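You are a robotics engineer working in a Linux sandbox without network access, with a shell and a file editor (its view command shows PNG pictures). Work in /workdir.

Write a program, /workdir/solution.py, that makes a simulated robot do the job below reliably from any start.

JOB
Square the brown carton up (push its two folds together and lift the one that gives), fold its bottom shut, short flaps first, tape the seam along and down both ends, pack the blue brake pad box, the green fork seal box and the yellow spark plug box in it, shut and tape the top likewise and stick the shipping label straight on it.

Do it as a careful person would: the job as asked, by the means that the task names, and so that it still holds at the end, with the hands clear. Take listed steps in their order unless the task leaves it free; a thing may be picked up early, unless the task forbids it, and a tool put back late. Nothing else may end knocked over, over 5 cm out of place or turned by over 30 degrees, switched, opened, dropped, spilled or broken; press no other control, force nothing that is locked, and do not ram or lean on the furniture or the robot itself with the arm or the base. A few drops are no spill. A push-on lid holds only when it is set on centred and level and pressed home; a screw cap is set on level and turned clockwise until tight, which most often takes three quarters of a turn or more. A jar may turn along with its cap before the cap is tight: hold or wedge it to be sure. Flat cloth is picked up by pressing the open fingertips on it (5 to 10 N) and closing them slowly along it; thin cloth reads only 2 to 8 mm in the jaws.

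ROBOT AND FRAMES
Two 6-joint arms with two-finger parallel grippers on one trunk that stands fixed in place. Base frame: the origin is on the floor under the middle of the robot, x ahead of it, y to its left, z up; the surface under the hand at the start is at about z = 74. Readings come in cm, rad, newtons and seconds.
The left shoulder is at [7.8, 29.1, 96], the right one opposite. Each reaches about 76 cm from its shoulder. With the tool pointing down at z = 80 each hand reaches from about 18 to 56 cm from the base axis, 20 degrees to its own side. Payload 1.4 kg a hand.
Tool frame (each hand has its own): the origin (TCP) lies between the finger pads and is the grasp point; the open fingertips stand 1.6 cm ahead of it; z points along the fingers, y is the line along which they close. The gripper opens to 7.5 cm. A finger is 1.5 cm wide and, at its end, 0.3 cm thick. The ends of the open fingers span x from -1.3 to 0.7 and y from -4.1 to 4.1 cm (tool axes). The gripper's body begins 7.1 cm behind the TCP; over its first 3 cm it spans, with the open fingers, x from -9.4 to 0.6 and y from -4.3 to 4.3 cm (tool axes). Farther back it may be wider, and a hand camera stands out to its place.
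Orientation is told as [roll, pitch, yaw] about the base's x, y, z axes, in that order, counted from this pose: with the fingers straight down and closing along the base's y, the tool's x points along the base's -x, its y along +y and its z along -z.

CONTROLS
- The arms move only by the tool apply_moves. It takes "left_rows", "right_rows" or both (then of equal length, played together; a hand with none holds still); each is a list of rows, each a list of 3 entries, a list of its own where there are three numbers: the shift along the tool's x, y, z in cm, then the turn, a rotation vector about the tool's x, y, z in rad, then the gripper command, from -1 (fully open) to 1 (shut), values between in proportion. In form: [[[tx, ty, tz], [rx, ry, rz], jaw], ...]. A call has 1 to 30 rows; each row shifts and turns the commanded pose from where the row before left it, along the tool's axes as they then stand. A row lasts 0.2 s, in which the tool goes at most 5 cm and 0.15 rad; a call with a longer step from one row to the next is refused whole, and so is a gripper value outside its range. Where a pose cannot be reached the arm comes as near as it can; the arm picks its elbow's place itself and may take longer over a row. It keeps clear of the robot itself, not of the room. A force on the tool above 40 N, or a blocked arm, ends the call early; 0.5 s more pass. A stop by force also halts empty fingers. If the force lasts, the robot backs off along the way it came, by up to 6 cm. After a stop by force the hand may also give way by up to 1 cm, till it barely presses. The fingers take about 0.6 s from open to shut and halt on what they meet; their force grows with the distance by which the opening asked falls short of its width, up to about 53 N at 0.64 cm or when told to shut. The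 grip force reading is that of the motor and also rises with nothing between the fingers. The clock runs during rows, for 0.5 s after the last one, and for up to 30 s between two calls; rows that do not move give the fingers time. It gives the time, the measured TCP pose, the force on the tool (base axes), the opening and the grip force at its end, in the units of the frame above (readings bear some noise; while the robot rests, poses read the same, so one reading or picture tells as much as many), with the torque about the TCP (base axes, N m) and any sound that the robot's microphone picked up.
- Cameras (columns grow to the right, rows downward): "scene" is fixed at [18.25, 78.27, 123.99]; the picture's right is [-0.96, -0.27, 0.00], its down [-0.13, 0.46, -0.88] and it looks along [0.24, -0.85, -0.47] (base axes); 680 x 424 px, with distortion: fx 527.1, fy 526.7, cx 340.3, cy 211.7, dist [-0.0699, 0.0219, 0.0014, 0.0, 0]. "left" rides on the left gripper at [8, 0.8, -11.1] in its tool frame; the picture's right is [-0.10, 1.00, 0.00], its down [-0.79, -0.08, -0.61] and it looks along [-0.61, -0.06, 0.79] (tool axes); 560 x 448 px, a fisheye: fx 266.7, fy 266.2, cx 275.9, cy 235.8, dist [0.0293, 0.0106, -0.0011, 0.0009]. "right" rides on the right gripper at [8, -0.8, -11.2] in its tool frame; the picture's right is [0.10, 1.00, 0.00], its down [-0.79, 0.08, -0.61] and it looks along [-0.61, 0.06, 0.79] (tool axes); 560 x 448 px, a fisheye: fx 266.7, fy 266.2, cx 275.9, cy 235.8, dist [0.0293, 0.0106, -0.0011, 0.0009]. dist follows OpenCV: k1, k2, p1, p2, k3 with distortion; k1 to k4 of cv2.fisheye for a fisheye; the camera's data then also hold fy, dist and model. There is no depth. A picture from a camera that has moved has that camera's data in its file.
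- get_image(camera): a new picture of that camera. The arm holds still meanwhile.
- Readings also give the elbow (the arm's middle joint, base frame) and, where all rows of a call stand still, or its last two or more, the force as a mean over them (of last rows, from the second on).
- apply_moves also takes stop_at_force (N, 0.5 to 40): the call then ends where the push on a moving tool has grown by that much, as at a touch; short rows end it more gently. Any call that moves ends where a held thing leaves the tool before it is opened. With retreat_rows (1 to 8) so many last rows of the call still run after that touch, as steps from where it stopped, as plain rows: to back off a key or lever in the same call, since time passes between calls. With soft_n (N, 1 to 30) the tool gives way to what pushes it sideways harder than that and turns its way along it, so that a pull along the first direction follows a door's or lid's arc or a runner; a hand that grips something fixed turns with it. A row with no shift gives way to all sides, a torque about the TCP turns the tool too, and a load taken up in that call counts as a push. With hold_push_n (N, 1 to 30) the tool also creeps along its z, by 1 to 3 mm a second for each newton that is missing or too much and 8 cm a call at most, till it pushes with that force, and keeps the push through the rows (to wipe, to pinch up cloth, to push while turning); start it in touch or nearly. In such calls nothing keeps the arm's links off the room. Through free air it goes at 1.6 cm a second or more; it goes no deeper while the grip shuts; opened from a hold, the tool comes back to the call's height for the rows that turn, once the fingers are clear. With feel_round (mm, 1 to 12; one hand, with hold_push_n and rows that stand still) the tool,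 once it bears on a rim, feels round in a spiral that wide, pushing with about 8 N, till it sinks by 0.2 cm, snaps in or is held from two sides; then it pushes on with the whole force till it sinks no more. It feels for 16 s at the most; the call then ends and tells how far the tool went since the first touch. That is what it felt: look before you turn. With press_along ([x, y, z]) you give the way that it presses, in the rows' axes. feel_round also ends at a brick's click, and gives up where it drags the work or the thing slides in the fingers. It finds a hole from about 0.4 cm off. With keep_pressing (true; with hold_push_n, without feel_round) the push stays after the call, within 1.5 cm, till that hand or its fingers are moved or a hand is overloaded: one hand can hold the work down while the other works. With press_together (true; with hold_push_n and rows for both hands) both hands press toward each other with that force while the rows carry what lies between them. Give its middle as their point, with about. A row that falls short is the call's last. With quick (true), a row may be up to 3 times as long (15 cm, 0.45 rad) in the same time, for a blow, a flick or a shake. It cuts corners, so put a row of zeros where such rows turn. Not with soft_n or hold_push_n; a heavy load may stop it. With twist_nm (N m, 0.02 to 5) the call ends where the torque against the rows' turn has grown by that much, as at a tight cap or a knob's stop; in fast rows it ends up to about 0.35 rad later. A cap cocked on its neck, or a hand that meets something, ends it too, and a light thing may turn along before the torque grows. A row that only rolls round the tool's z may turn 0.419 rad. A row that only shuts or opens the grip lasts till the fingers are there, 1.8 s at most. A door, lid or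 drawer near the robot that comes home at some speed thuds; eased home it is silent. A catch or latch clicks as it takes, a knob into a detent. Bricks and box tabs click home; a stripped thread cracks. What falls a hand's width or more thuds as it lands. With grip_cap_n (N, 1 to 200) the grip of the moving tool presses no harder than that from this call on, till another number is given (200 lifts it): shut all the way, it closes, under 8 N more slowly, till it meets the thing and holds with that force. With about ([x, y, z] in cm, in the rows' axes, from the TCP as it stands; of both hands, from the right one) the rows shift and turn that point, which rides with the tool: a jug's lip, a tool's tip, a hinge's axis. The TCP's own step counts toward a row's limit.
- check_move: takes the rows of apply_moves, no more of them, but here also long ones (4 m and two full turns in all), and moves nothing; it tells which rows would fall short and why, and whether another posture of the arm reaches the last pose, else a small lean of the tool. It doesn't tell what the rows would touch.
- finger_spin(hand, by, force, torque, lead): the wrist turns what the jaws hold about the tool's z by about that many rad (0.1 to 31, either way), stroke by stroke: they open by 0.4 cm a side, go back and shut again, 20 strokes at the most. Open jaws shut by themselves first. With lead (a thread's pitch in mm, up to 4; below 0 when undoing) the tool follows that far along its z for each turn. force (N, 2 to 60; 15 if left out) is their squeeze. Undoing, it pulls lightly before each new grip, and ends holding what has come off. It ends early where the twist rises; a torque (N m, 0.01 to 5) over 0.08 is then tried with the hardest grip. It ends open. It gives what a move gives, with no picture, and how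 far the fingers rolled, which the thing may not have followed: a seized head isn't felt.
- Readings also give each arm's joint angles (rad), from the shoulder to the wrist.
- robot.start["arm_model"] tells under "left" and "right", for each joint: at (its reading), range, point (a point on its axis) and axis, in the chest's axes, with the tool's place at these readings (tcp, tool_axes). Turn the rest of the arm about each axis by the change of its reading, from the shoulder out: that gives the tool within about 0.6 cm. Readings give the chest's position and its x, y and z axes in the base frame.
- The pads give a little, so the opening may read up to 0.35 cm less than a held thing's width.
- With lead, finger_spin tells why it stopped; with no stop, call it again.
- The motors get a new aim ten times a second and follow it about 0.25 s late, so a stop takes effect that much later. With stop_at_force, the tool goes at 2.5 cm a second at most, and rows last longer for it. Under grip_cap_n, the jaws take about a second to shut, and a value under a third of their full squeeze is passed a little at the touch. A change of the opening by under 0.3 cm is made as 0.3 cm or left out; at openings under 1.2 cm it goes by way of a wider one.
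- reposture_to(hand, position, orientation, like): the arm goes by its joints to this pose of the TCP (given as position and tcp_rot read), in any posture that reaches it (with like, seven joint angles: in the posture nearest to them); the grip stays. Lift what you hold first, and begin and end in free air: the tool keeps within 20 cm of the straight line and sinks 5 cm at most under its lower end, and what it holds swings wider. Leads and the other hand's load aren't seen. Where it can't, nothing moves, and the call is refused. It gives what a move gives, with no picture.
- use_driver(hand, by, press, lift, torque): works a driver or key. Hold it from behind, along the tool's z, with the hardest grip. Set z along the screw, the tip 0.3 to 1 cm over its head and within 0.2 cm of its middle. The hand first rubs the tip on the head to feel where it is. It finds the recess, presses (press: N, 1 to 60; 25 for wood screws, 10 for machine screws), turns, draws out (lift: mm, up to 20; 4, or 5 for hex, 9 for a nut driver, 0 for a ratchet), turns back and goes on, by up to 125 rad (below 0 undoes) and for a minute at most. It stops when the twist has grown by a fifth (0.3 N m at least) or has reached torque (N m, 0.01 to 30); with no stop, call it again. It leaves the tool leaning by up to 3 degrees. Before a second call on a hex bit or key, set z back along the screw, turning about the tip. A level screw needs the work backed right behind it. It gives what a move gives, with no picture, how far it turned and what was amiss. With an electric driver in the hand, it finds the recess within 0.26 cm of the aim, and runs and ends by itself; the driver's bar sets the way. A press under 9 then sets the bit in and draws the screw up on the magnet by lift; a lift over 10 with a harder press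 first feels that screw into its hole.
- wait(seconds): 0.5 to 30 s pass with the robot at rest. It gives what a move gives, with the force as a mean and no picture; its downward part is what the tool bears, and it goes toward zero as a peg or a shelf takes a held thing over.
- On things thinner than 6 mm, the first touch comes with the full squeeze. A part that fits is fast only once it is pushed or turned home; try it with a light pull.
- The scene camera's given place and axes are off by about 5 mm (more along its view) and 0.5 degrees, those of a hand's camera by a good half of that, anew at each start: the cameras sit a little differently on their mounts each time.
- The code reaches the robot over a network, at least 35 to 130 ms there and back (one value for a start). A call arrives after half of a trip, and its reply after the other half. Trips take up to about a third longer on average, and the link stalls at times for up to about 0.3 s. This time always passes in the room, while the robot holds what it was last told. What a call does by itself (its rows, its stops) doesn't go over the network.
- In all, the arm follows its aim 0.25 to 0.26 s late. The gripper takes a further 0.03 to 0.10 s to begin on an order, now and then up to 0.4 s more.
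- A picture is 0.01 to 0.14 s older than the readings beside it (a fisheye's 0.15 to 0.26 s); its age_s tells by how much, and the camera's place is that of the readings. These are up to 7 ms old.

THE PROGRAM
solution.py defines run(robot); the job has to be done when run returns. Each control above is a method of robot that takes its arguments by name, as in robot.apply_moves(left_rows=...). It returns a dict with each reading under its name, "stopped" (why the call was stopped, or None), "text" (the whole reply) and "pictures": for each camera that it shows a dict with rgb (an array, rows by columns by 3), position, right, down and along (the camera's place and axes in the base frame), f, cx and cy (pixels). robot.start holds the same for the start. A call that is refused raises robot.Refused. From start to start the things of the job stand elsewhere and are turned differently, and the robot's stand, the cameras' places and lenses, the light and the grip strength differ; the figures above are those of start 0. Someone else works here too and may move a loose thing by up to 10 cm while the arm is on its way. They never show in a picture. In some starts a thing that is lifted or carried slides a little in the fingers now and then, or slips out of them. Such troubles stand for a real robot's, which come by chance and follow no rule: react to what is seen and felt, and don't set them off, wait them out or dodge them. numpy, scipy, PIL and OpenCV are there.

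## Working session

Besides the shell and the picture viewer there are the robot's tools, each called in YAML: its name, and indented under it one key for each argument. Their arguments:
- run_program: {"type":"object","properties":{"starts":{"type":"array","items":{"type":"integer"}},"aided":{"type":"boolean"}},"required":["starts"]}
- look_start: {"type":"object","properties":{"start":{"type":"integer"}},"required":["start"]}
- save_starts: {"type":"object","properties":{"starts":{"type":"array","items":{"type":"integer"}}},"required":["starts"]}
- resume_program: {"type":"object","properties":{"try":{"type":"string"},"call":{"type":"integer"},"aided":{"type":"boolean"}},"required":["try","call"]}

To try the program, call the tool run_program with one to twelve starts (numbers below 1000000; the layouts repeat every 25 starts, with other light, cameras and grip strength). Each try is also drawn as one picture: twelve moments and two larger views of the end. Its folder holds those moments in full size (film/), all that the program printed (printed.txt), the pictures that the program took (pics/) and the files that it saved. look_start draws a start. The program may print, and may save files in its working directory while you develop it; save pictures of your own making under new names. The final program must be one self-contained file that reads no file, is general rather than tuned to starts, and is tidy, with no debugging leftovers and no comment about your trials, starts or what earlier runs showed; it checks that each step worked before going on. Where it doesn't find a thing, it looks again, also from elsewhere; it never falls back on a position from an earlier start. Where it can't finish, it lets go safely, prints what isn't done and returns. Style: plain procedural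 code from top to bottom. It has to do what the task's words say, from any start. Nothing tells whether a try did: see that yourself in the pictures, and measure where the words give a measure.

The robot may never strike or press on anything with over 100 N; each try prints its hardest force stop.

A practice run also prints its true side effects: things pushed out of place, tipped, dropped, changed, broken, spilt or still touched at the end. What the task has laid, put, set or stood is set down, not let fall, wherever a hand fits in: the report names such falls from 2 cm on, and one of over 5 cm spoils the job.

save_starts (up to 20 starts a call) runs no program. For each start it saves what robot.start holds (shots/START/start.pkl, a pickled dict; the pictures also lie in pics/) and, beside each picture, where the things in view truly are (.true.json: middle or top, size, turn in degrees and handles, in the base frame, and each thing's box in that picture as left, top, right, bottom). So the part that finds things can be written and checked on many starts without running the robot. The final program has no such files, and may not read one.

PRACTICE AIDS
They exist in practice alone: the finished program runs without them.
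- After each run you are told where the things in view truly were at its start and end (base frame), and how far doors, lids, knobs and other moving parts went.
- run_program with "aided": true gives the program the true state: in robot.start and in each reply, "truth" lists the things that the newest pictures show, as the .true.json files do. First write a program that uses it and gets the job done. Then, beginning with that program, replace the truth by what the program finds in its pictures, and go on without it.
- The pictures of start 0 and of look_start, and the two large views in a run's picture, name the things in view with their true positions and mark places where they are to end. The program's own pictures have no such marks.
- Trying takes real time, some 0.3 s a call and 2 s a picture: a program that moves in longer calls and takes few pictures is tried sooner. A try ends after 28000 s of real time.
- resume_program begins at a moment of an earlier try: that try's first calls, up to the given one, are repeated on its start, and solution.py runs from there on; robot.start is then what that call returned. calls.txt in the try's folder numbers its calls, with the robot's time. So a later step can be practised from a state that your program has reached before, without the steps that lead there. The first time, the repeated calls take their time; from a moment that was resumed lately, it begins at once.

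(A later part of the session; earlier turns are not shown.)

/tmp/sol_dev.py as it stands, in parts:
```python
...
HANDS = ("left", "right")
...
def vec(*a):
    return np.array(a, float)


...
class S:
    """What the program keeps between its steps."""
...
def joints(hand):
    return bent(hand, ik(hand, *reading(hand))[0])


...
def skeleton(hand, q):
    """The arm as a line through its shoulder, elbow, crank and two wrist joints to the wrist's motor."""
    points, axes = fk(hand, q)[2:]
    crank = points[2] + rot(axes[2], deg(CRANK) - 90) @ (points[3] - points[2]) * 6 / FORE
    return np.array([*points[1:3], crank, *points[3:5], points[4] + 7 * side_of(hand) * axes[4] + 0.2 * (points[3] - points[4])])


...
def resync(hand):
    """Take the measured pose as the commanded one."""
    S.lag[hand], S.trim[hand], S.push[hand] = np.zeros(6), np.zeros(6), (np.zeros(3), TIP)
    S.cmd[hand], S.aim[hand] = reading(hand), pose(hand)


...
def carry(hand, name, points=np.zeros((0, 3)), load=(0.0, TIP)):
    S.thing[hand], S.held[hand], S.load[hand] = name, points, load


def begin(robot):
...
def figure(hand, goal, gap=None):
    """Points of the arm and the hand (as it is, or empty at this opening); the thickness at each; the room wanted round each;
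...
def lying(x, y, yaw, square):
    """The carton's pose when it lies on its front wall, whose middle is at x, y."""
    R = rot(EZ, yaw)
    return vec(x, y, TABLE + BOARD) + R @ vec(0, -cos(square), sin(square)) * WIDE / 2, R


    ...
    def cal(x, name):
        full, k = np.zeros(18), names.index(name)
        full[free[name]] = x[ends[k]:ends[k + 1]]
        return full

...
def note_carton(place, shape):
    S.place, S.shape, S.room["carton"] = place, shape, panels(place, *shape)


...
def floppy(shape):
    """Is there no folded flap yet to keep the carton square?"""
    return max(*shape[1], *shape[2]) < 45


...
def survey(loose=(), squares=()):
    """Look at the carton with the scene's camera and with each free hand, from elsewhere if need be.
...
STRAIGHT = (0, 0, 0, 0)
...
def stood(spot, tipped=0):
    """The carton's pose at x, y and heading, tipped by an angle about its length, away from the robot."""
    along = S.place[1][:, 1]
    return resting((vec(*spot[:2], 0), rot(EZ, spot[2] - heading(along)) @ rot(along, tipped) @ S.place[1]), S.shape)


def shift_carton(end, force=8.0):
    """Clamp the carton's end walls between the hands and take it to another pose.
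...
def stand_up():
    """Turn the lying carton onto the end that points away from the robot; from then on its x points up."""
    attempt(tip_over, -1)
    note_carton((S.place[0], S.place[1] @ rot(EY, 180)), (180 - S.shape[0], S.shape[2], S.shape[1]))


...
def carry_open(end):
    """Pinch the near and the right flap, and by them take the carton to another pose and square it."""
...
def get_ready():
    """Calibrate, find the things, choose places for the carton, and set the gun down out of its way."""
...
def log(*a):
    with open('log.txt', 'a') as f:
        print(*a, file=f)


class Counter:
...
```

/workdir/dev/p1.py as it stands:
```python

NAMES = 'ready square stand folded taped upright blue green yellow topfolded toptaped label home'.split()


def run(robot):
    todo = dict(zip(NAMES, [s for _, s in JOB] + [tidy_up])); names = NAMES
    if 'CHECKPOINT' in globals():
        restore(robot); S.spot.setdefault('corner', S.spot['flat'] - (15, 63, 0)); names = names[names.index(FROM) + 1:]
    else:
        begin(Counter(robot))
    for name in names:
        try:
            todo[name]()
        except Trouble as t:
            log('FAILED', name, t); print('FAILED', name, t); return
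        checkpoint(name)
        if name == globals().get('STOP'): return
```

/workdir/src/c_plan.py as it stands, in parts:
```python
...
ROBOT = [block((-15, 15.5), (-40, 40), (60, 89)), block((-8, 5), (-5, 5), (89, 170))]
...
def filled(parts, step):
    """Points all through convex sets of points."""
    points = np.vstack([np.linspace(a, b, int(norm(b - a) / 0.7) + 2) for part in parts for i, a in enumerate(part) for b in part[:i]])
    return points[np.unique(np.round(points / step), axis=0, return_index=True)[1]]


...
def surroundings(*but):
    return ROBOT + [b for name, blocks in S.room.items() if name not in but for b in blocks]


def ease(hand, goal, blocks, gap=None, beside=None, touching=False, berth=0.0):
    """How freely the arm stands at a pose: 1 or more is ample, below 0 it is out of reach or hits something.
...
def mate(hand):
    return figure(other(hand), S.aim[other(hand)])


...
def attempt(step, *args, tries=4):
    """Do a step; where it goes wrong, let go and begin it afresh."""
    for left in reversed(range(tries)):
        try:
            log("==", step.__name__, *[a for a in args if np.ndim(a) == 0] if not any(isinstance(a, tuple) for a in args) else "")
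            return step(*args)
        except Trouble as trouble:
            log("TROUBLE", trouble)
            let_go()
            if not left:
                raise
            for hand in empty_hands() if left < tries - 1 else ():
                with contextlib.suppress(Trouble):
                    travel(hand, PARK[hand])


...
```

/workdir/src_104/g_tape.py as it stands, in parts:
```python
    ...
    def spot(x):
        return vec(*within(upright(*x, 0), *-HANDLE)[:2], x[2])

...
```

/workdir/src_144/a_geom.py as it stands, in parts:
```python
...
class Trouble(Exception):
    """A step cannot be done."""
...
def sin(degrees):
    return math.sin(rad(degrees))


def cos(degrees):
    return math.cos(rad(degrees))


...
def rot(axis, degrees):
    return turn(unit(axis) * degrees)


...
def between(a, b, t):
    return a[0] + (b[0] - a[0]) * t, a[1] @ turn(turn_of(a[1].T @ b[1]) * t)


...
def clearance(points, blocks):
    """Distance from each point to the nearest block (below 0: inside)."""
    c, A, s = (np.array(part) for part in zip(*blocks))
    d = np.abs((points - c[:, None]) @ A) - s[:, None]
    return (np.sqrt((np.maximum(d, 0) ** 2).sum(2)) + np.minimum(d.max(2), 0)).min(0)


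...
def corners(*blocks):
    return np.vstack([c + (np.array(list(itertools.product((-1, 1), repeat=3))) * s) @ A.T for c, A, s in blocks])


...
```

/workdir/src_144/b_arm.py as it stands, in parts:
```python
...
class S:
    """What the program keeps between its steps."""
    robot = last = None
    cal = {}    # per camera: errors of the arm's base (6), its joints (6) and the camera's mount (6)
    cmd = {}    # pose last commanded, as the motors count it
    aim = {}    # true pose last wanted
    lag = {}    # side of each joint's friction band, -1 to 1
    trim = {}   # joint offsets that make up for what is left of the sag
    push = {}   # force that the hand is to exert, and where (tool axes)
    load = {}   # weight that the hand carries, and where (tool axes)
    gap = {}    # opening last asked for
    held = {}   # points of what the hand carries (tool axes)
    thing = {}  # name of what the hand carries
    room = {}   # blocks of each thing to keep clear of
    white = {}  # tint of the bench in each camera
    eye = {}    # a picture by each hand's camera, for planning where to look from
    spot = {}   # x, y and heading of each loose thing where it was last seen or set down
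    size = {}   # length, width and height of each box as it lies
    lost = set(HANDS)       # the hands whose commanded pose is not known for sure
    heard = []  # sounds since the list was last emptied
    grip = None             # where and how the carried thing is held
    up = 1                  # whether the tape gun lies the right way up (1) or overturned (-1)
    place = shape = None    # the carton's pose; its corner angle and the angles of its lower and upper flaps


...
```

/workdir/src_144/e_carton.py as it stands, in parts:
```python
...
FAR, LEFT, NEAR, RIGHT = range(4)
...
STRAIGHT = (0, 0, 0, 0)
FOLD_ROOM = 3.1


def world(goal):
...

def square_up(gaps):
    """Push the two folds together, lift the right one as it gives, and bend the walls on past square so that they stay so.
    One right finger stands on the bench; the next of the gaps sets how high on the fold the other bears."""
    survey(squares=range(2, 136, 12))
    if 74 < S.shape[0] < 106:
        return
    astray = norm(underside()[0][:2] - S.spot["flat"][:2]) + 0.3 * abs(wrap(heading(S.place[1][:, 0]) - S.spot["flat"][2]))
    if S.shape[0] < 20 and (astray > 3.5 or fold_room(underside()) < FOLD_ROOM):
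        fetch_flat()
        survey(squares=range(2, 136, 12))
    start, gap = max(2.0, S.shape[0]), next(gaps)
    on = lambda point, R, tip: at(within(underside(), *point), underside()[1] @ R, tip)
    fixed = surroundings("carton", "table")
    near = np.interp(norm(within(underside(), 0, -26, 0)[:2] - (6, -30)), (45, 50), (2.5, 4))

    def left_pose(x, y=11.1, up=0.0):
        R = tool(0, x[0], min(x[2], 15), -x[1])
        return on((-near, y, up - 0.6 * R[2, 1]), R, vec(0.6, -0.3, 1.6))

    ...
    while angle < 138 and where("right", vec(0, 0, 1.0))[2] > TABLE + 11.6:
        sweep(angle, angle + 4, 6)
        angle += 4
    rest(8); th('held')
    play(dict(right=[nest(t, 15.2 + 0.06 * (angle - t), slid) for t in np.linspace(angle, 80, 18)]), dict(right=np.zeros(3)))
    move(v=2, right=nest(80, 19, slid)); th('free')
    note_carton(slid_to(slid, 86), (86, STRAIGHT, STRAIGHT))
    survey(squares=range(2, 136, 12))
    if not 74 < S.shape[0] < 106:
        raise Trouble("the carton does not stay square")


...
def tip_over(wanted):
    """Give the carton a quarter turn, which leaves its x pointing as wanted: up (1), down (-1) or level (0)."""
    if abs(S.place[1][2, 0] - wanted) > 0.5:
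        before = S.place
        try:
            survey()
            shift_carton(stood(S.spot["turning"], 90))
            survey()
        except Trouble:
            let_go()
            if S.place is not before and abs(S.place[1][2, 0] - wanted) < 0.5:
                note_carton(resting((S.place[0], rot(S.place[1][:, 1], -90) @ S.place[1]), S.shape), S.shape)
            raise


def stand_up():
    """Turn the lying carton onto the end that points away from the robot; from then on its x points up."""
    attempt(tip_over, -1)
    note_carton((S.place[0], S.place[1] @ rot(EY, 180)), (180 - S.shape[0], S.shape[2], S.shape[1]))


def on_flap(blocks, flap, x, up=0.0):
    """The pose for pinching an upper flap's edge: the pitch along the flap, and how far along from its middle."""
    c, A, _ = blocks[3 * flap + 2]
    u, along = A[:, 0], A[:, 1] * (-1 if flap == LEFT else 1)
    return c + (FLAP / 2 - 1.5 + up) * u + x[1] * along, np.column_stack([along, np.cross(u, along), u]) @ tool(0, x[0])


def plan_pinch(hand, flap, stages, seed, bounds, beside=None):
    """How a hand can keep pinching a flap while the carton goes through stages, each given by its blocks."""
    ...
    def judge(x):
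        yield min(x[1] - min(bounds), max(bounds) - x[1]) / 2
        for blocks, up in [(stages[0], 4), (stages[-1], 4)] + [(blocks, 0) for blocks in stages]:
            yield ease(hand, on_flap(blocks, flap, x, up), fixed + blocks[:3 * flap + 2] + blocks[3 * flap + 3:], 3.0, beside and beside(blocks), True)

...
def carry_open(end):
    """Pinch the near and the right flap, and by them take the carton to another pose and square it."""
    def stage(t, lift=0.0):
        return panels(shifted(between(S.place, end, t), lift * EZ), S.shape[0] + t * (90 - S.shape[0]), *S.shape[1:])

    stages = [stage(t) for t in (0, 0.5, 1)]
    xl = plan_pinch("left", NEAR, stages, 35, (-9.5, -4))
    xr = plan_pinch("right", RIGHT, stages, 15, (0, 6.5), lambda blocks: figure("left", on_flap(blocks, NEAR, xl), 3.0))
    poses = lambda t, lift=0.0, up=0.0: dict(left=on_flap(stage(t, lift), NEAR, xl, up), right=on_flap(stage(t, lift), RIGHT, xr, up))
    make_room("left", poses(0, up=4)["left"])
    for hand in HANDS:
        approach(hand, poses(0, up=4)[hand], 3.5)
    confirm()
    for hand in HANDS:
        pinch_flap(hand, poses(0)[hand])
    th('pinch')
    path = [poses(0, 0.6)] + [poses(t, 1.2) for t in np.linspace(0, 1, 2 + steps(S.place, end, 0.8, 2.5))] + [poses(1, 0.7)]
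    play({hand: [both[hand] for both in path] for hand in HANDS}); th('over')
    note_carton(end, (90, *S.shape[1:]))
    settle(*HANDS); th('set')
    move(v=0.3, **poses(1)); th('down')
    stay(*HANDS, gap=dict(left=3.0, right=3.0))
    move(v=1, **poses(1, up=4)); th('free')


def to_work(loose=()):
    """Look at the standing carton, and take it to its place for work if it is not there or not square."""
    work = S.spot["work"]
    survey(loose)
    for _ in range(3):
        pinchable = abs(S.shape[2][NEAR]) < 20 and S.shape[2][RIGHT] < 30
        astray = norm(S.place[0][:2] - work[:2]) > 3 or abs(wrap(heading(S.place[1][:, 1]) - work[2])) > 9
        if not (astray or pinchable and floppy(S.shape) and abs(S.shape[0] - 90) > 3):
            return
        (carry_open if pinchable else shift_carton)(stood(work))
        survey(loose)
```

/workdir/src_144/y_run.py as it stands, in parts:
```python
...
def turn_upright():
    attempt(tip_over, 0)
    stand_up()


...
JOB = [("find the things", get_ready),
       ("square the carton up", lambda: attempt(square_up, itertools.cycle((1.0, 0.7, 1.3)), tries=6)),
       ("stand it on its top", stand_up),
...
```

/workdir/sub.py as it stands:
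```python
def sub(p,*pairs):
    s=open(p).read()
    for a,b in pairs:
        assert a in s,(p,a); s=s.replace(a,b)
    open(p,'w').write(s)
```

```bash
cd /workdir && cat > solution.py <<'E'
def run(robot):
    print(robot.start["text"][:2500])
E
cat dry.py; cat drysome.sh; cat src/z_dev.py | cut -c1-200
```

```text
"""dry.py [start]: run solution.py on an ideal kinematic stand-in, to catch typos and reach errors"""
import re, time, sys, pickle, json, runpy, os, base64, numpy as np, traceback
from scipy.spatial.transform import Rotation
DIR = os.environ.get('DRY', '/tmp/dry'); os.makedirs(DIR, exist_ok=True)
G = {}
exec(compile(open(os.environ.get('SOL', '/workdir/solution.py')).read(), '/workdir/solution.py', 'exec'), G)
class Robot:
    class Refused(Exception): pass
    def __init__(s, k):
        s.start = pickle.load(open(f'/workdir/shots/{k % 25}/start.pkl', 'rb'))
        T = {}
        for c in ('scene', 'left', 'right'):
            for t in json.load(open(f'/workdir/shots/{k % 25}/pics/000_{c}.true.json'))['things']: T[t['name']] = t
        s.start['truth'] = list(T.values())
        s.r = {k: v for k, v in s.start.items() if k != 'pictures'}
        s.P = {h: G['reading'](h, s.r) for h in ('left', 'right')}
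        s.P0 = dict(s.P)
        if 'CHECKPOINT' in G:
            s.P = dict(pickle.loads(base64.b64decode(G['CHECKPOINT']))[1]['cmd'])
            for h in s.P: s.put(h); s.start.update(s.r)
        s.n = 0
    def put(s, h):
        p, R = s.P[h]
        s.r[h + '_position'], s.r[h + '_tcp_rot'] = p, Rotation.from_matrix(R @ G['DOWN']).as_euler('xyz')
    def apply_moves(s, left_rows=None, right_rows=None, **k):
        s.n += 1
        for h, rows in (('left', left_rows), ('right', right_rows)):
            if rows is None: continue
            assert 1 <= len(rows) <= 30
            p, R = s.P[h]
            for t, w, j in rows:
                assert np.linalg.norm(t) <= 5 and np.linalg.norm(w) <= 0.15 and -1 <= j <= 1, (t, w, j)
                p, R = p + R @ np.array(t), R @ Rotation.from_rotvec(w).as_matrix()
            s.P[h] = p, R; s.put(h)
            if not (j > 0.999 and S.thing.get(h)): s.r[h + '_finger_gap'] = (1 - j) * 3.75
        s.r['time'] += 0.5 + 0.2 * len(left_rows or right_rows)
        s.r['text'] = ''
        return dict(s.r)
    def reposture_to(s, hand, position, orientation, like):
        s.P[hand] = np.array(position), Rotation.from_euler('xyz', orientation).as_matrix() @ G['DOWN']; s.put(hand); return dict(s.r)
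    def wait(s, seconds): return dict(s.r)
    def get_image(s, camera):
        return dict(pictures={camera: s.start['pictures'][camera]})
S = G['S']; vec = G['vec']
def fake_calibrate():
    for h in ('left', 'right'): G['learn_eye'](G['develop'](h, S.last['pictures'][h]))
    G['swing'](**G['PARK']); T = G['truth'](); c = T.get('brown carton') or T['left top flap']
    return np.array([*c['centre'][:2], 0.0]) - (0 if 'size' in c else np.array([8.5, 3.5, 0]))
G['calibrate'] = fake_calibrate
def named(n): return [t for k, t in G['truth']().items() if k.startswith(n)][0]
def f_box(cams, n, *a, **k): return S.spot[n] if n in S.spot else vec(*named(n)['centre'][:2], named(n)['yaw'] % 180)
def f_tray(*a): y = named('yellow'); return vec(*y['centre'][:2], 74.7), G['rot'](G['EZ'], y['yaw'] + 89), vec(12, 8, 0.7)
def f_gun(cams, z): return S.spot['gun'] if 'gun' in S.spot else vec(S.place[0][0] + 17, S.place[0][1] + 7.5 - 44, -8), 1
G.update(find_box=f_box, find_tray=f_tray, find_gun=f_gun, find_label=lambda *a: vec(*named('shipping')['centre'][:2], named('shipping')['yaw'] + 90),
         find_carton=lambda cams, place, shape, *a: (place, shape, 1.0), refine=lambda cams, f, b, x, *a, **k: (x, 1.0), keep=lambda *a: 0, hued=lambda *a: 0,
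         look=lambda n: None, th=lambda *a: 0, shut=lambda h, f, a, b: G['stay'](h, gap={h: 0}) or S.last.update({h + '_finger_gap': (a + b) / 2}) or S.robot.r.r.update({h + '_finger_gap': (a + b) / 2}) or True)
if os.path.exists('/workdir/dry_more.py'): exec(open('/workdir/dry_more.py').read())
_pose = G['pose']
G['pose'] = lambda h: G['S'].aim.get(h) or _pose(h)
os.chdir(DIR)
for k in (sys.argv[1:] or ['0']):
    if os.path.exists('log.txt'): os.remove('log.txt')
    r = Robot(int(k)); [d.clear() for d in (S.aim, S.room, S.spot)]; t0 = time.time()
    try:
        G['run'](r); print(k, 'ok', r.n, 'cpu %.0f' % (time.time() - t0), [l.strip() for l in open('log.txt') if l.startswith('TROUBLE') or l.startswith('decide') and float(l.split()[-1]) < 0.45 or l.startswith('plan') and float(re.search(r' (-?[.\d]+) ', l).group(1)) < 0.45])
    except Exception as e:
        tb = traceback.extract_tb(e.__traceback__)
        print(k, 'FAIL', repr(e), [t.name + ':%d' % t.lineno for t in tb[2:]], flush=True)
        os.system('grep -B2 -m1 -e REACH -e TROUBLE log.txt | cut -c1-150')
#!/bin/bash
# drysome.sh k... : dry-run some layouts on two cores
printf '%s\n' "$@" | xargs -P2 -I{} sh -c 'DRY=/tmp/dry{} OMP_NUM_THREADS=1 python3 dry.py {} | cut -c1-${W:-300}; cp /tmp/dry{}/log.txt /tmp/dry_{}.txt'


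# ---- development helpers
import pickle, base64
np.set_printoptions(precision=2, suppress=True, linewidth=190)


def log(*a):
    with open('log.txt', 'a') as f:
        print(*a, file=f)


class Counter:
    def __init__(s, robot, n=0):
        s.r, s.n, s.start, s.Refused = robot, n, robot.start, robot.Refused
    def __getattr__(s, k):
        f = getattr(s.r, k)
        def g(*a, **kw):
            s.n += 1
            return f(*a, **kw)
        return g


def trail(h):
    return '%.1f/%.0f' % (norm(S.cmd[h][0] - reading(h)[0]), norm(turn_of(S.cmd[h][1].T @ reading(h)[1])))


def log_reply():
    t = [l for l in S.last['text'].split('\n') if not re.match(r'(left_|right_|time|chest|truth|left joints allow|right joints allow)', l) and l.strip()]
    t = [l for l in t if not l.startswith('stops so far')]
    if t or S.last['stopped']:
        log('   !!', getattr(S.robot, 'n', ''), [trail(h) for h in HANDS], ' | '.join(t)[:220])


def truth(reply=None):
    return {t["name"].replace('brown carton ', ''): t for t in (reply or S.last).get("truth", [])}


def th(tag, hands=HANDS, point=TIP):
    T = truth()
    c = T.get('brown carton') or dict(centre=0, yaw=0, tilt=0)
    ab = lambda k: ''.join(w[0] for w in k.split())[:2]
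    log(f'{tag:7s}#{getattr(S.robot, "n", "")}', c['centre'], c['yaw'], c['tilt'], ' '.join(f"{ab(k)}={t['now']:.0f}" for k, t in sorted(T.items(), key=lambda k: k[0].split()[::-1]) if 'now' in t and 
        *[f"{h[0].upper()}{where(h, point).round(1)} e{(where(h, point) - S.aim[h][0] - S.aim[h][1] @ point).round(1)} F{np.round(S.last[h + '_contact_force']).astype(int)} g{opening(h):.1f} d{trail(h
    return (T.get('left wall') or T.get('right wall') or {}).get('now')


def checkpoint(name, **extra):
    st = {k: v for k, v in vars(S).items() if not k.startswith('__') and k not in ('robot', 'last')}
    pickle.dump((S.robot.n, st, extra), open(f'ck_{name}.pkl', 'wb'))
    log('checkpoint', name, 'call', S.robot.n)


def restore(robot):
    n, st, extra = pickle.loads(base64.b64decode(CHECKPOINT))
    for k, v in st.items():
        setattr(S, k, v)
    S.robot, S.last = Counter(robot, n), robot.start
    return extra


def shot(name, tag):
    cam = look(name)
    pickle.dump({k: v for k, v in cam.items() if k not in ('tint',)} | {'free': cam['free'].astype(np.uint8), 'hand': {h: pose(h) for h in HANDS}, 'white': S.white.get(name), 'truth': truth()}, open(f
    cv2.imwrite(f'p_{tag}.png', cam['rgb'][:, :, ::-1])
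    return cam


def keep(cam, tag):
    pickle.dump({k: v for k, v in cam.items() if k not in ('tint',)} | {'free': cam['free'].astype(np.uint8), 'hand': {h: pose(h) for h in HANDS}, 'white': S.white.get(cam['name']), 'truth': truth(), 
    cv2.imwrite(f'p_{tag}.png', cam['rgb'][:, :, ::-1])


def dev_carton(place, shape):
    T = truth(); B = panels(place, *shape)
    walls = np.array([t['centre'] for k, t in T.items() if re.fullmatch(r'\w+ wall|brown carton', k)])
    if not len(walls): return ()
    mine = np.array([b[0] for b in B[::3]]); d = cdist(walls, mine)
    return 'err', (mine[d.argmin(1)] - walls).mean(0), 'spread %.2f' % np.std(mine[d.argmin(1)] - walls, axis=0).max(), 'sq', (T.get('left wall') or T.get('right wall') or {}).get('now')


_look = look
def look(name):
    cam = _look(name)
    meta = {k: v for k, v in cam.items() if k not in ('tint', 'rgb', 'free')} | dict(
        free=np.packbits(cam['free'] > 0.5), png=cv2.imencode('.png', cam['rgb'], [cv2.IMWRITE_PNG_COMPRESSION, 1])[1], white=np.log((cam['rgb'][0,0,[0,2]]+10.)/(cam['rgb'][0,0,1]+10.))-cam['tint'][0,
        state={k: getattr(S, k) for k in ('cal', 'room', 'spot', 'place', 'shape', 'thing', 'grip')}, gaps={h: opening(h) for h in HANDS})
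    with open('cams.pkl', 'ab') as f:
        pickle.dump(meta, f)
    return cam


def lab(tag, hands=HANDS):
    log(f'{tag:7s}#{S.robot.n}', *[f"{h[0].upper()}{where(h).round(1)} e{miss(h).round(1)} F{np.round(S.last[h + '_contact_force']).astype(int)} g{opening(h):.1f}" for h in hands],
        *[f"{t['centre']} yaw {t['yaw']} tilt {t['tilt']} {t['foot_top_z']}" for k, t in truth().items() if k == 'shipping label'], truth().get('brown carton', {}).get('centre'))
```

resume_program:
  try: "157_start733"
  call: 272

```text
start 733: the program ran to its end; ended at 511 s after 0 calls; force stops 0; side effects: none; picture: runs/158_start733/film.png
truly, at the start (base frame, cm): brown carton middle [47.2, -21.6, 74.2], turned -90.0 degrees; blue brake pad box middle [42.3, 1.6, 75.8], turned -169.0 degrees; brown carton inside top [42.7, -21.6, 81.8], turned -90.0 degrees; green fork seal box middle [39.8, 16.3, 75.7], turned -170.0 degrees; yellow spark plug box middle [40.5, 8.8, 75.7], turned -168.0 degrees; shipping label middle [57.1, 6.7, 81.5], turned -79.0 degrees; brown carton front bottom flap middle [38.3, -21.6, 74.2], turned to 0.0 degrees (shut 90.0, open 0.0); brown carton left bottom flap middle [38.7, -18.1, 74.8], turned to 0.0 degrees (shut 90.0, open 0.0); brown carton back bottom flap middle [38.3, -36.6, 75.1], turned to 0.0 degrees (shut 90.0, open 0.0); brown carton left wall middle [47.2, -18.1, 74.8], turned to 2.0 degrees (shut 90.0, open 0.0); brown carton right bottom flap middle [38.7, -40.1, 74.4], turned to -0.0 degrees (shut 90.0, open 0.0); brown carton back wall middle [47.2, -36.6, 75.1], turned to 178.0 degrees (shut 90.0, open 0.0); brown carton right wall middle [47.2, -40.1, 74.4], turned to 2.0 degrees (shut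 90.0, open 0.0); brown carton left top flap middle [55.7, -18.1, 74.8], turned to 0.0 degrees (shut 90.0, open 0.0); brown carton front top flap middle [56.0, -21.6, 74.2], turned to 0.0 degrees (shut 90.0, open 0.0); brown carton back top flap middle [56.1, -36.6, 75.1], turned to 0.0 degrees (shut 90.0, open 0.0)
truly, at the end (base frame, cm): brown carton middle [39.4, -28.0, 86.6], turned -54.0 degrees; blue brake pad box middle [42.3, 1.6, 75.8], turned -169.0 degrees; green fork seal box middle [39.8, 16.3, 75.7], turned -170.0 degrees; yellow spark plug box middle [40.5, 8.8, 75.7], turned -168.0 degrees; shipping label middle [57.1, 6.7, 81.5], turned -79.0 degrees; brown carton front bottom flap middle [39.4, -28.0, 95.5], turned to 0.1 degrees (shut 90.0, open 0.0); brown carton left bottom flap middle [40.1, -16.1, 94.7], turned to 26.2 degrees (shut 90.0, open 0.0); brown carton right bottom flap middle [51.5, -31.3, 94.7], turned to 26.4 degrees (shut 90.0, open 0.0); brown carton left wall middle [39.2, -14.7, 86.6], turned to 87.0 degrees (shut 90.0, open 0.0); brown carton back bottom flap middle [52.2, -19.5, 95.5], turned to 0.0 degrees (shut 90.0, open 0.0); brown carton back wall middle [52.2, -19.5, 86.6], turned to 93.0 degrees (shut 90.0, open 0.0); brown carton right wall middle [52.5, -32.7, 86.6], turned to 87.0 degrees (shut 90.0, open 0.0); brown carton front top flap middle [39.5, -27.9, 77.8], turned to 1.1 degrees (shut 90.0, open 0.0); brown carton left top flap middle [39.2, -14.7, 78.2], turned to -0.0 degrees (shut 90.0, open 0.0); brown carton back top flap middle [52.2, -19.6, 77.8], turned to 1.5 degrees (shut 90.0, open 0.0); brown carton right top flap middle [52.5, -32.8, 78.2], turned to -0.0 degrees (shut 90.0, open 0.0)
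truly, parts that move: brown carton front bottom flap turns from 90 (shut) to 0 (open) degrees: 0 at the start, -0.4 to 0.5 on the way, 0.1 at the end; brown carton left bottom flap turns from 90 (shut) to 0 (open) degrees: 0 at the start, 0 to 49 on the way, 26.2 at the end; brown carton back bottom flap turns from 90 (shut) to 0 (open) degrees: 0 at the start, 0 to 0 on the way, 0 at the end; brown carton left wall turns from 90 (shut) to 0 (open) degrees: 2 at the start, 2 to 133 on the way, 87 at the end; brown carton right bottom flap turns from 90 (shut) to 0 (open) degrees: -0 at the start, -0.6 to 49.2 on the way, 26.4 at the end; brown carton back wall turns from 90 (shut) to 0 (open) degrees: 178 at the start, 47 to 178 on the way, 93 at the end; brown carton right wall turns from 90 (shut) to 0 (open) degrees: 2 at the start, 2 to 133 on the way, 87 at the end; brown carton left top flap turns from 90 (shut) to 0 (open) degrees: 0 at the start, 0 to 0 on the way, -0 at the end
time: 511.3
left_position: [35.16, -23.52, 103.12]
left_tcp_rot: [-0.113, -0.946, -0.822]
left_contact_force: [2.1, -4.3, 1.2]
left_wrist_torque: [0.08, -0.02, 0.0]
left_finger_gap: 3.62
left_grip_force: 0.0
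left_joint angles: [1.089, 0.71, 0.0, 0.913, 0.571, 1.676, 0.155]
left_elbow: [14.9, 13.0, 116.02]
right_position: [56.16, -30.45, 110.42]
right_tcp_rot: [-1.211, -1.087, 1.431]
right_contact_force: [0.5, -0.3, 1.0]
right_wrist_torque: [0.03, -0.03, -0.04]
right_finger_gap: 4.07
right_grip_force: 0.1
right_joint angles: [-0.04, 0.007, 0.0, 1.969, -0.236, 1.351, -0.494]
right_elbow: [8.22, -30.09, 122.39]
right hand out of reach, approached as far as the arm can: row 29 (row 29: the arm would meet the other arm; short by 3.9 cm and 0.105 rad)
right joints allow a turn about the tool's z of: [2.443, 0.0]
chest position: [-0.03, 0.0, 95.99]
chest axes: [[1.0, 0.0, 0.0], [0.0, 1.0, 0.0], [0.0, 0.0, 1.0]]
```

```bash
cd /workdir && ./go.sh - home >/dev/null && cp solution.py /tmp/sol_dev.py && cat > /tmp/t733.py <<'E'
import numpy as np
G={}; exec(compile(open('/tmp/sol_dev.py').read(),'sol','exec'),G); globals().update(G)
import os; os.chdir('/tmp')
r={'left_position':[35.16,-23.52,103.12],'left_tcp_rot':[-0.113,-0.946,-0.822],'right_position':[56.16,-30.45,110.42],'right_tcp_rot':[-1.211,-1.087,1.431],'left_finger_gap':3.62,'right_finger_gap':4.07}
S.last=r
for h in HANDS:
    S.cal[h]=np.zeros(18); S.gap[h]=3.5; carry(h,None); resync(h)
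a,b=figure('right',S.aim['right']),figure('left',S.aim['left'])
g=cdist(a[0],b[0])-1.5*(a[1][:,None]+b[1]); i,j=np.unravel_index(g.argmin(),g.shape)
print(g.min(),a[0][i],a[1][i],b[0][j],b[1][j], 'left tool coords',(b[0][j]-S.aim['left'][0])@S.aim['left'][1])
for h in HANDS: print(h, skeleton(h,joints(h)).round(1).tolist())
E
python3 /tmp/t733.py; grep -h "meet the other arm" runs/1[0-4]*/log.txt | sed 's/.*hand out/out/' | cut -c1-150 | sort | uniq -c | sort -rn | head -12; grep -l "meet the other arm" runs/1[2-4]*/log.txt | wc -l; grep -n "def floppy" -A4 src/*.py | cut -c1-170; grep -n "def survey" -A32 src/d_find.py | cut -c1-170
```

```text
0.3861895277865486 [ 33.1  -31.1  117.91] 4.0 [ 31.4  -26.2  114.17] 0.0 left tool coords [-9.4  -5.37 -7.1 ]
left [[6.9, 28.2, 96.0], [15.0, 12.8, 115.9], [15.2, 12.4, 121.8], [26.5, -9.2, 120.1], [29.2, -14.5, 115.6], [30.7, -17.2, 122.1]]
right [[8.0, -30.1, 96.0], [8.3, -30.1, 122.4], [10.7, -30.2, 127.9], [33.1, -31.1, 117.9], [40.4, -31.4, 116.5], [40.2, -31.4, 123.7]]
      1 out of reach, approached as far as the arm can: row 8 (row 8: the arm would meet the other arm; short by 0.4 cm and 0.0 rad)
      1 out of reach, approached as far as the arm can: row 5 (row 5: the arm would meet the other arm; short by 0.5 cm and 0.0 rad)
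      1 out of reach, approached as far as the arm can: row 4 (row 4: the arm would meet the other arm; short by 1.3 cm and 0.035 rad)
      1 out of reach, approached as far as the arm can: row 4 (row 4: the arm would meet the other arm; short by 0.7 cm and 0.0 rad)
      1 out of reach, approached as far as the arm can: row 3 (row 3: the arm would meet the other arm; short by 1.0 cm and 0.017 rad)
      1 out of reach, approached as far as the arm can: row 3 (row 3: the arm would meet the other arm; short by 0.5 cm and 0.0 rad)
      1 out of reach, approached as far as the arm can: row 18 (row 18: the arm would meet the other arm; short by 1.7 cm and 0.052 rad)
      1 out of reach, approached as far as the arm can: row 1 (row 1: the arm would meet the other arm; short by 2.7 cm and 0.052 rad)
      1 out of reach, approached as far as the arm can: row 1 (row 1: the arm would meet the other arm; short by 1.3 cm and 0.017 rad)
5
src/d_find.py:129:def floppy(shape):
src/d_find.py-130-    """Is there no folded flap yet to keep the carton square?"""
src/d_find.py-131-    return max(*shape[1], *shape[2]) < 45
src/d_find.py-132-
src/d_find.py-133-
197:def survey(loose=(), squares=()):
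198-    """Look at the carton with the scene's camera and with each free hand, from elsewhere if need be.
199-    A loose left flap shows in outline only from the right."""
200-    free = empty_hands()
201-    for back, high, turned in ((26, 22, 0), (30, 28, 20), (22, 30, -15)):
202-        for hand in free:
203-            travel(hand, vantage(hand, corners(*S.room["carton"]), back, high, turned * side_of(hand) + 55 * (hand == "right" and LEFT in loose)), OPEN)
204-        stay(*HANDS, n=1)
205-        cams, found = [look(name) for name in S.cal], []
206-        for askew in (0, 30, -30, 60, -60):
207-            found.append(find_carton(cams, swung(S.place, S.place[0], EZ, askew), S.shape, loose, squares))
208-            if found[-1][2] > 0.85:
209-                break
210-        place, shape, quality = max(found, key=lambda f: f[2])
211-        if quality > 0.6:
212-            return note_carton(place, shape)
213-    raise Trouble("the carton was not found")
214-
215-
216-def confirm(limit=1.0, least=0.0):
217-    """Look at the carton from where the hands are, and give up the step if it has moved beyond the limit. A shift under least is not noted."""
218-    place, shape, quality = find_carton([look(name) for name in S.cal], S.place, S.shape)
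219-    moved = norm(place[0] - S.place[0]) + 0.15 * norm(turn_of(place[1] @ S.place[1].T))
220-    if quality > 0.6 and moved > least:
221-        note_carton(place, shape)
222-        if moved > limit:
223-            raise Trouble("the carton has moved")
```

```bash
cd /workdir && cat mk.sh go.sh dry_more.py | cut -c1-220; grep -n "def lying" -A8 src/*.py | cut -c1-170;  grep -n "def panels" -A22 src/*.py | cut -d- -f3- | cut -c1-170; grep -n "def note_carton" -A5 src/*.py | cut -c1-170
```

```text
#!/bin/bash
# mk.sh [-c checkpoint.pkl] files...
ck=""; if [ "$1" = "-c" ]; then ck=$2; shift 2; fi
cat src/[a-y]_*.py src/z_dev.py > solution.py
if [ -n "$ck" ]; then echo "CHECKPOINT = '$(base64 -w0 $ck)'" >> solution.py; python3 -c "import pickle;print('resume at call',pickle.load(open('$ck','rb'))[0])"; fi
cat "$@" >> solution.py; python3 -m py_compile solution.py
#!/bin/bash
# go.sh [run/ck_name.pkl | -] [stop] [extra dev files]
ck=$1; stop=$2; shift 2
if [ "$ck" = "-" ]; then ./mk.sh dev/p1.py "$@"; else f=$(ls runs/${ck%%:*}*/ck_${ck##*:}.pkl | head -1); ./mk.sh -c $f dev/p1.py "$@"; echo "FROM = '${ck##*:}'" >> solution.py; dirname $f; fi
echo "STOP = '$stop'" >> solution.py

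def f_box2(cam, n, *a, **k): return (S.spot[n] if n in S.spot else vec(*named(n)['centre'][:2], named(n)['yaw'] % 180)), G['BOXES'][n][1]
_roll = G['roll']
def f_roll(*a, **k): _roll(*a, **k); return 3
_move = G['move']
def f_move(*a, **k): _move(*a, **k); S.heard.append('snap')
def f_sight(): G['watch']('right', G['corners'](*G['carried'](G['shifted'](G['label_place'](), 6 * G['EZ']), G['SHEET'])), 4, 16); return np.zeros(3)
def f_packed(n):
    for b, t in ((1, 0), (7, -60)): G['watch']('right', G['corners']((*G['world']((-2 * G['EZ'], np.eye(3))), vec(6.5, 10, 0))), b, 30, t)
    return S.spot[n][2] == 0
G.update(find_box=f_box2, roll=f_roll, move=f_move, check_grip=lambda: 0, is_packed=f_packed, sight_label=f_sight, check_label=lambda: 0, lab=lambda *a: 0)
G['find_swing'] = lambda *a: -15
if int(sys.argv[1]) >= 1000:
    LAY = pickle.load(open('/workdir/layouts.pkl', 'rb')); rg = np.random.default_rng(int(sys.argv[1]))
    j = LAY[rg.integers(25)]
    flat = vec(rg.choice([43, 48, 53]) + rg.uniform(-1, 0.3), rg.choice([-7, -12, -17, -22, -27]) + rg.uniform(-0.5, 1), rg.normal() * 1.2)
    d = vec(*(flat - j['flat'])[:2], 0) + (rg.uniform(-1, 1), rg.uniform(-0.3, 2), 0)
    tray, label = j['tray'] + d, j['label'] + d + (rg.uniform(0, 1), rg.uniform(-1, 1), rg.uniform(-8, 8))
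    boxes = {n: vec(*(b + d)[:2], b[2] % 180) for n, b in j['boxes'].items()}
    gun = vec(flat[0] + rg.uniform(12, 20), flat[1] - rg.uniform(38, 52), rg.uniform(-22, 22))
    print(sys.argv[1], 'flat', flat.round(), 'tray', tray.round(), 'label', label.round(), 'gun', gun.round(), end=' ')
    def mix_calibrate():
        fake_calibrate(); return flat.copy()
    G.update(calibrate=mix_calibrate, find_box=lambda cam, n, *a, **k: (S.spot.get(n, boxes[n]).copy(), G['BOXES'][n][1]),
             find_tray=lambda *a: (vec(*tray[:2], 74.7), G['rot'](G['EZ'], tray[2]), j['half']),
             find_gun=lambda *a: (S.spot.get('gun', gun), 1), find_label=lambda *a: label.copy())

if os.environ.get('PATHS'):
    _play = G['play']
    def rec_play(paths, *a, **k):
        for h, path in paths.items():
            if S.thing.get(h) and len(path) > 3:
                pts = S.held[h]
                with open('paths.pkl', 'ab') as f:
                    pickle.dump((S.thing[h], h, [p + R @ S.load[h][1] for p, R in path], [(p + pts @ R.T)[:, 2].min() if len(pts) else 0 for p, R in path], dict(S.spot), S.place, sys._getframe(1).f_code.co_name), f)
        return _play(paths, *a, **k)
    G['play'] = rec_play
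    _travel = G['travel']
    def rec_travel(hand, goal, gap=None):
        if S.thing[hand]:
            with open('travels.pkl', 'ab') as f: pickle.dump(({k: v for k, v in vars(S).items() if not k.startswith('__') and k not in ('robot', 'eye')}, hand, goal, gap), f)
        t0 = time.process_time(); _travel(hand, goal, gap)
        if S.thing[hand]: G['log']('travel cpu', S.thing[hand], round(time.process_time() - t0, 1))
    G['travel'] = rec_travel
src/c_see.py:279:def lying(x, y, yaw, square):
src/c_see.py-280-    """The carton's pose when it lies on its front wall, whose middle is at x, y."""
src/c_see.py-281-    R = rot(EZ, yaw)
src/c_see.py-282-    return vec(x, y, TABLE + BOARD) + R @ vec(0, -cos(square), sin(square)) * WIDE / 2, R
src/c_see.py:256:def panels(place, square, bottom=(0, 0, 0, 0), top=(0, 0, 0, 0)):
    """Blocks of the front, left, back and right wall, each followed by its bottom and its top flap.
    The carton's x runs from its bottom to its top, its y along the front wall, its z toward the back wall."""
    lean = WIDE * vec(0, -cos(square), sin(square))
    a, b = (LONG * EY - lean) / 2, (-LONG * EY - lean) / 2
    ring, out = [b, a, a + lean, b + lean, b], []
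    for i in range(4):
        along = unit(ring[i + 1] - ring[i])
        inward = vec(0, -along[2], along[1])
        middle = (ring[i] + ring[i + 1] - BOARD * inward) / 2
        half, hinge = (WIDE / 2, 4.7) if i % 2 else (LONG / 2, 5.1)
        out.append((middle, np.column_stack([EX, along, inward]), vec(hinge, half, BOARD / 2)))
        for end, angle in ((-1, bottom[i]), (1, top[i])):
            u, n = end * EX * cos(angle) + inward * sin(angle), end * inward * cos(angle) - EX * sin(angle)
            out.append((middle + end * hinge * EX + u * FLAP / 2, np.column_stack([u, along, n]), vec(FLAP / 2, half - 0.3, BOARD / 2)))
    return [(place[0] + place[1] @ c, place[1] @ A, s) for c, A, s in out]


def resting(place, shape):
    """The pose lowered or raised onto the bench."""
    return shifted(place, EZ * (TABLE - min(c[2] - np.abs(A[2]) @ s for c, A, s in panels(place, *shape))))


src/d_find.py:121:def note_carton(place, shape):
src/d_find.py-122-    S.place, S.shape, S.room["carton"] = place, shape, panels(place, *shape)
src/d_find.py-123-
src/d_find.py-124-
src/d_find.py-125-def with_flaps(shape, angles):
src/d_find.py-126-    return shape[0], shape[1], tuple(angles.get(k, a) for k, a in enumerate(shape[2]))
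```

```bash
cd /workdir && cat > dev/t733.py <<'E'

def run(robot):
    begin(Counter(robot)); get_ready()
    note_carton(lying(47, -22, 0, 90), (90, STRAIGHT, STRAIGHT)); stand_up()
    for sq in (86.8, 93.2):
        note_carton(stood(vec(45.8, -23.7, 126)), (sq, STRAIGHT, (0, 26, 0, 26))); log('CASE', sq, S.spot['work'])
        survey()
        _t = travel
        def spy(hand, goal, gap=None):
            log('travel', hand, 'goal ease', round(ease(hand, goal, surroundings(), gap, mate(hand), berth=0.25), 2), round(ease(hand, goal, ROBOT, gap, mate(hand), berth=0.25), 2), goal[0])
            _t(hand, goal, gap)
        globals()['travel'] = spy
        try: carry_open(stood(S.spot['work']))
        except Trouble as t: log('T', t)
        globals()['travel'] = _t
E
cat > dev/t726.py <<'E'

def run(robot):
    begin(Counter(robot)); get_ready()
    log('CASE', S.spot['turning'], S.spot['flat'])
    for name, f in (('tip', lambda: shift_carton(stood(S.spot["turning"], 90))), ('flat', lambda: shift_carton(stood(S.spot["flat"] + (0, -4, 90))))):
        note_carton(lying(40.2, -11.4, 37, 71), (71, STRAIGHT, STRAIGHT)); survey(); log('--', name)
        try: f()
        except Trouble as t: log('T', t)
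E
./mk.sh dev/t733.py && cp solution.py /tmp/s733.py && ./mk.sh dev/t726.py && cp solution.py /tmp/s726.py && (SOL=/tmp/s733.py DRY=/tmp/d733 OMP_NUM_THREADS=1 python3 dry.py 8 | cut -c1-200 & SOL=/tmp/s726.py DRY=/tmp/d726 OMP_NUM_THREADS=1 python3 dry.py 1 | cut -c1-200; wait); for d in d733 d726; do sed -n '/CASE/,$p' /tmp/$d/log.txt | grep -E "^(CASE|decide|travel|T |--|   no way|REACH)" | cut -c1-150; done
```

```text
1 ok 36 cpu 9 ['decide clamp the carton [87.3  78.48 -1.52 26.47] -1.03']
8 ok 70 cpu 15 ['decide pinch a flap [59.13  1.89] 0.28']
CASE 86.8 [ 46. -23. 125.]
decide pinch a flap [53.12 -6.21] 1.0
decide pinch a flap [59.1   2.73] 0.48
travel right goal ease 1.5 1.5 [ 27. -44. 100.]
travel left goal ease 1.5 1.5 [ 36.2  -23.52 101.7 ]
travel right goal ease -0.1 -0.1 [ 51.72 -27.61 100.29]
CASE 93.2 [ 46. -23. 125.]
decide pinch a flap [51.74 -6.04] 1.0
decide pinch a flap [59.13  1.89] 0.28
travel right goal ease 1.5 1.5 [ 27. -44. 100.]
travel left goal ease 1.5 1.5 [ 35.8  -22.98 101.7 ]
travel right goal ease -0.31 -0.31 [ 51.58 -28.04 100.29]
CASE [ 44. -18.  92.] [ 48. -12.   0.]
-- tip
decide clamp the carton [87.3  78.48 -1.52 26.47] -1.03
T there is no room to clamp the carton
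-- flat
decide clamp the carton [32.34  0.23  0.14 22.17] 1.0
decide clamp the carton [ 28.34   2.84 -43.97  24.7 ] 0.94
```

```bash
cd /workdir && cat sub.py && grep -n "class Trouble" -A3 src/a_geom.py && grep -n "default_rng" src/*.py | cut -c1-150 && grep -n "no room" src/*.py | cut -c1-140 && cat dev/p1.py | cut -c1-200
```

```text
def sub(p,*pairs):
    s=open(p).read()
    for a,b in pairs:
        assert a in s,(p,a); s=s.replace(a,b)
    open(p,'w').write(s)
18:class Trouble(Exception):
19-    """A step cannot be done."""
20-
21-
src/c_plan.py:64:    middle, spread, rng = np.array(middle, float), np.array(spread, float), np.random.default_rng(0)
src/c_plan.py:143:    rng, trees, ways = np.random.default_rng(0), ([[q0]], [[q1]]), []
src/c_plan.py:175:    way, rng = along_way(min(ways, key=lambda way: hazard(hand, way)), 1.2), np.random.default_rng(0)
src/d_cal.py:18:    rng = np.random.default_rng(0)
src/c_plan.py:83:        raise Trouble(f"there is no room to {what}")
src/c_plan.py:109:        raise Trouble(f"there is no room to {what}")
src/g_tape.py:154:        raise Trouble("there is no room to take the tape gun")
src/g_tape.py:202:    the right way up. Where there is no room for that, shift the gun instead.
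src/h_pack.py:110:        raise Trouble(f"there is no room to set the {name} box down")

NAMES = 'ready square stand folded taped upright blue green yellow topfolded toptaped label home'.split()


def run(robot):
    todo = dict(zip(NAMES, [s for _, s in JOB] + [tidy_up])); names = NAMES
    if 'CHECKPOINT' in globals():
        restore(robot); S.spot.setdefault('corner', S.spot['flat'] - (15, 63, 0)); names = names[names.index(FROM) + 1:]
    else:
        begin(Counter(robot))
    for name in names:
        try:
            todo[name]()
        except Trouble as t:
            log('FAILED', name, t); print('FAILED', name, t); return
        checkpoint(name)
        if name == globals().get('STOP'): return
```

```bash
cd /workdir && rm -rf src_157 && cp -r src src_157 && PYTHONPATH=. python3 - <<'E'
from sub import sub
sub('src/a_geom.py', ('''    """A step cannot be done."""
''', '''    """A step cannot be done."""


class NoRoom(Trouble):
    """No way was found to place the hands for a step."""
'''))
sub('src/b_arm.py', ('''    grip = None             # where''', '''    troubles = 0            # how often a step has gone wrong; it seeds the searches, so that a new try gets a new plan
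    grip = None             # where'''))
sub('src/c_plan.py', ('np.random.default_rng(0)', 'np.random.default_rng(S.troubles)'),
    ('raise Trouble(f"there is no room to {what}")', 'raise NoRoom(f"there is no room to {what}")'),
    ('''            log("TROUBLE", trouble)
''', '''            log("TROUBLE", trouble)
            S.troubles += 1
'''))
sub('src/e_carton.py',
    ('FOLD_ROOM = 3.1\n', 'FOLD_ROOM = 3.1\nFOLD_GAPS = itertools.cycle((1.0, 0.7, 1.3))\n'),
    ('def square_up(gaps):', 'def is_square():\n    return 74 < S.shape[0] < 106\n\n\ndef square_up():'),
    ('the next of the gaps sets how high on the fold the other bears.', 'the other bears on the fold, at another height in each try.'),
    ('    if 74 < S.shape[0] < 106:\n        return\n', '    if is_square():\n        return\n'),
    ('    if not 74 < S.shape[0] < 106:\n', '    if not is_square():\n'),
    ('next(gaps)', 'next(FOLD_GAPS)'),
    ('''up (1), down (-1) or level (0)."""
    if abs(S.place[1][2, 0] - wanted) > 0.5:
        before = S.place
        try:
            survey()
            shift_carton(stood(S.spot["turning"], 90))
            survey()
''', '''up (1), down (-1) or level (0).
    If it has sagged, square it up again first; if there is no room to turn it where it lies, set it straight for the next try."""
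    if abs(S.place[1][2, 0] - wanted) > 0.5:
        before = S.place
        try:
            survey()
            if floppy(S.shape) and not is_square():
                square_up()
            try:
                shift_carton(stood(S.spot["turning"], 90))
            except NoRoom:
                shift_carton(stood(S.spot["turning"]))
                raise
            survey()
'''),
    ('    attempt(tip_over, -1)\n', '    attempt(tip_over, -1, tries=6)\n'),
    ('beside and beside(blocks), True)', 'beside and beside(blocks, up), True)'),
    ('''    xr = plan_pinch("right", RIGHT, stages, 15, (0, 6.5), lambda blocks: figure("left", on_flap(blocks, NEAR, xl), 3.0))''',
     '''    xr = plan_pinch("right", RIGHT, stages, 15, (0, 6.5), lambda blocks, up: figure("left", on_flap(blocks, NEAR, xl, up), 3.5))'''),
    ('''        if not (astray or pinchable and floppy(S.shape) and abs(S.shape[0] - 90) > 3):
            return
        (carry_open if pinchable else shift_carton)(stood(work))
''', '''        if not (astray or pinchable and floppy(S.shape) and S.shape[2][RIGHT] < 15 and abs(S.shape[0] - 90) > 3):
            return
        try:
            (carry_open if pinchable else shift_carton)(stood(work))
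        except NoRoom:
            shift_carton(between(S.place, stood(work), 1 if pinchable else 0.5))
'''))
sub('src/y_run.py', ('lambda: attempt(square_up, itertools.cycle((1.0, 0.7, 1.3)), tries=6)', 'lambda: attempt(square_up, tries=6)'),
    ('    attempt(tip_over, 0)\n', '    attempt(tip_over, 0, tries=6)\n'))
E
cat > dev/fuzz.py <<'E'

def run(robot):
    begin(Counter(robot)); get_ready()
    rg = np.random.default_rng(int(os.environ.get('SEED', 0)))
    F, U = (90,) * 4, STRAIGHT
    note_carton(lying(47, -22, 0, 90), (90, U, U)); lie = S.place
    stand_up(); up = S.place
    things = S.room["tray"] + S.room["feeder"] + S.room["leaflet"] + S.room["gun"]
    _t = travel
    def spy(hand, goal, gap=None):
        e = ease(hand, goal, ROBOT, gap, mate(hand), berth=0.25)
        if e < 0.2: log('NEAR', hand, round(e, 2), sys._getframe(2).f_code.co_name)
        _t(hand, goal, gap)
    globals()['travel'] = spy
    side = (up[0], rot(up[1][:, 1], 90) @ up[1])
    cases = [('lying', lie, (85, U, U), 'turning', lambda: attempt(tip_over, -1, tries=6)),
             ('open', up, (85, U, U), 'work', lambda: attempt(to_work)),
             ('started', up, (87, U, (0, 26, 0, 26)), 'work', lambda: attempt(to_work)),
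             ('crimped', up, (88, U, (0, 92, 0, 92)), 'work', lambda: attempt(to_work)),
             ('creased', up, (88, U, (46, 92, 46, 92)), 'work', lambda: attempt(to_work)),
             ('taped', up, (88, U, F), 'work', lambda: attempt(tip_over, 0, tries=6)),
             ('side', side, (88, U, F), 'turning', lambda: attempt(tip_over, -1, tries=6)),
             ('upright', up, (88, F, U), 'turning', lambda: attempt(to_work)),
             ('topcreased', up, (88, F, (46, 92, 46, 92)), 'work', lambda: attempt(to_work))]
    for name, place, shape, spot, step in cases:
        for k in range(int(os.environ.get('N', 2))):
            for _ in range(50):
                a, r = rg.uniform(0, 360), rg.uniform(5, 10)
                x = S.spot[spot] + (r * cos(a), r * sin(a), rg.uniform(-40, 40) if spot == 'turning' else rg.uniform(-25, 25))
                note_carton(place, shape); note_carton(stood(x), shape)
                if clearance(filled([corners(b) for b in S.room['carton']], 2), things).min() > 0.3 and x[0] > S.spot['corner'][0] + 3: break
            log('CASE', name, x.round(), (x - S.spot[spot]).round()); S.troubles = 0
            try: step(); log('RESULT ok', S.troubles)
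            except Trouble as t: log('RESULT FAIL', t)
import os, sys
E
./mk.sh dev/fuzz.py && cp solution.py /tmp/sfuzz.py; nproc; cat > fuzz.sh <<'E'
#!/bin/bash
printf '%s\n' "$@" | xargs -P2 -I{} sh -c 'SEED={} SOL=/tmp/sfuzz.py DRY=/tmp/fz{} OMP_NUM_THREADS=1 python3 dry.py {} | cut -c1-20'
E
chmod +x fuzz.sh; (./fuzz.sh 1 8 4 5 6 0 > /tmp/fuzz.out 2>&1 &) ; ./go.sh - ready
```

```text
2
```

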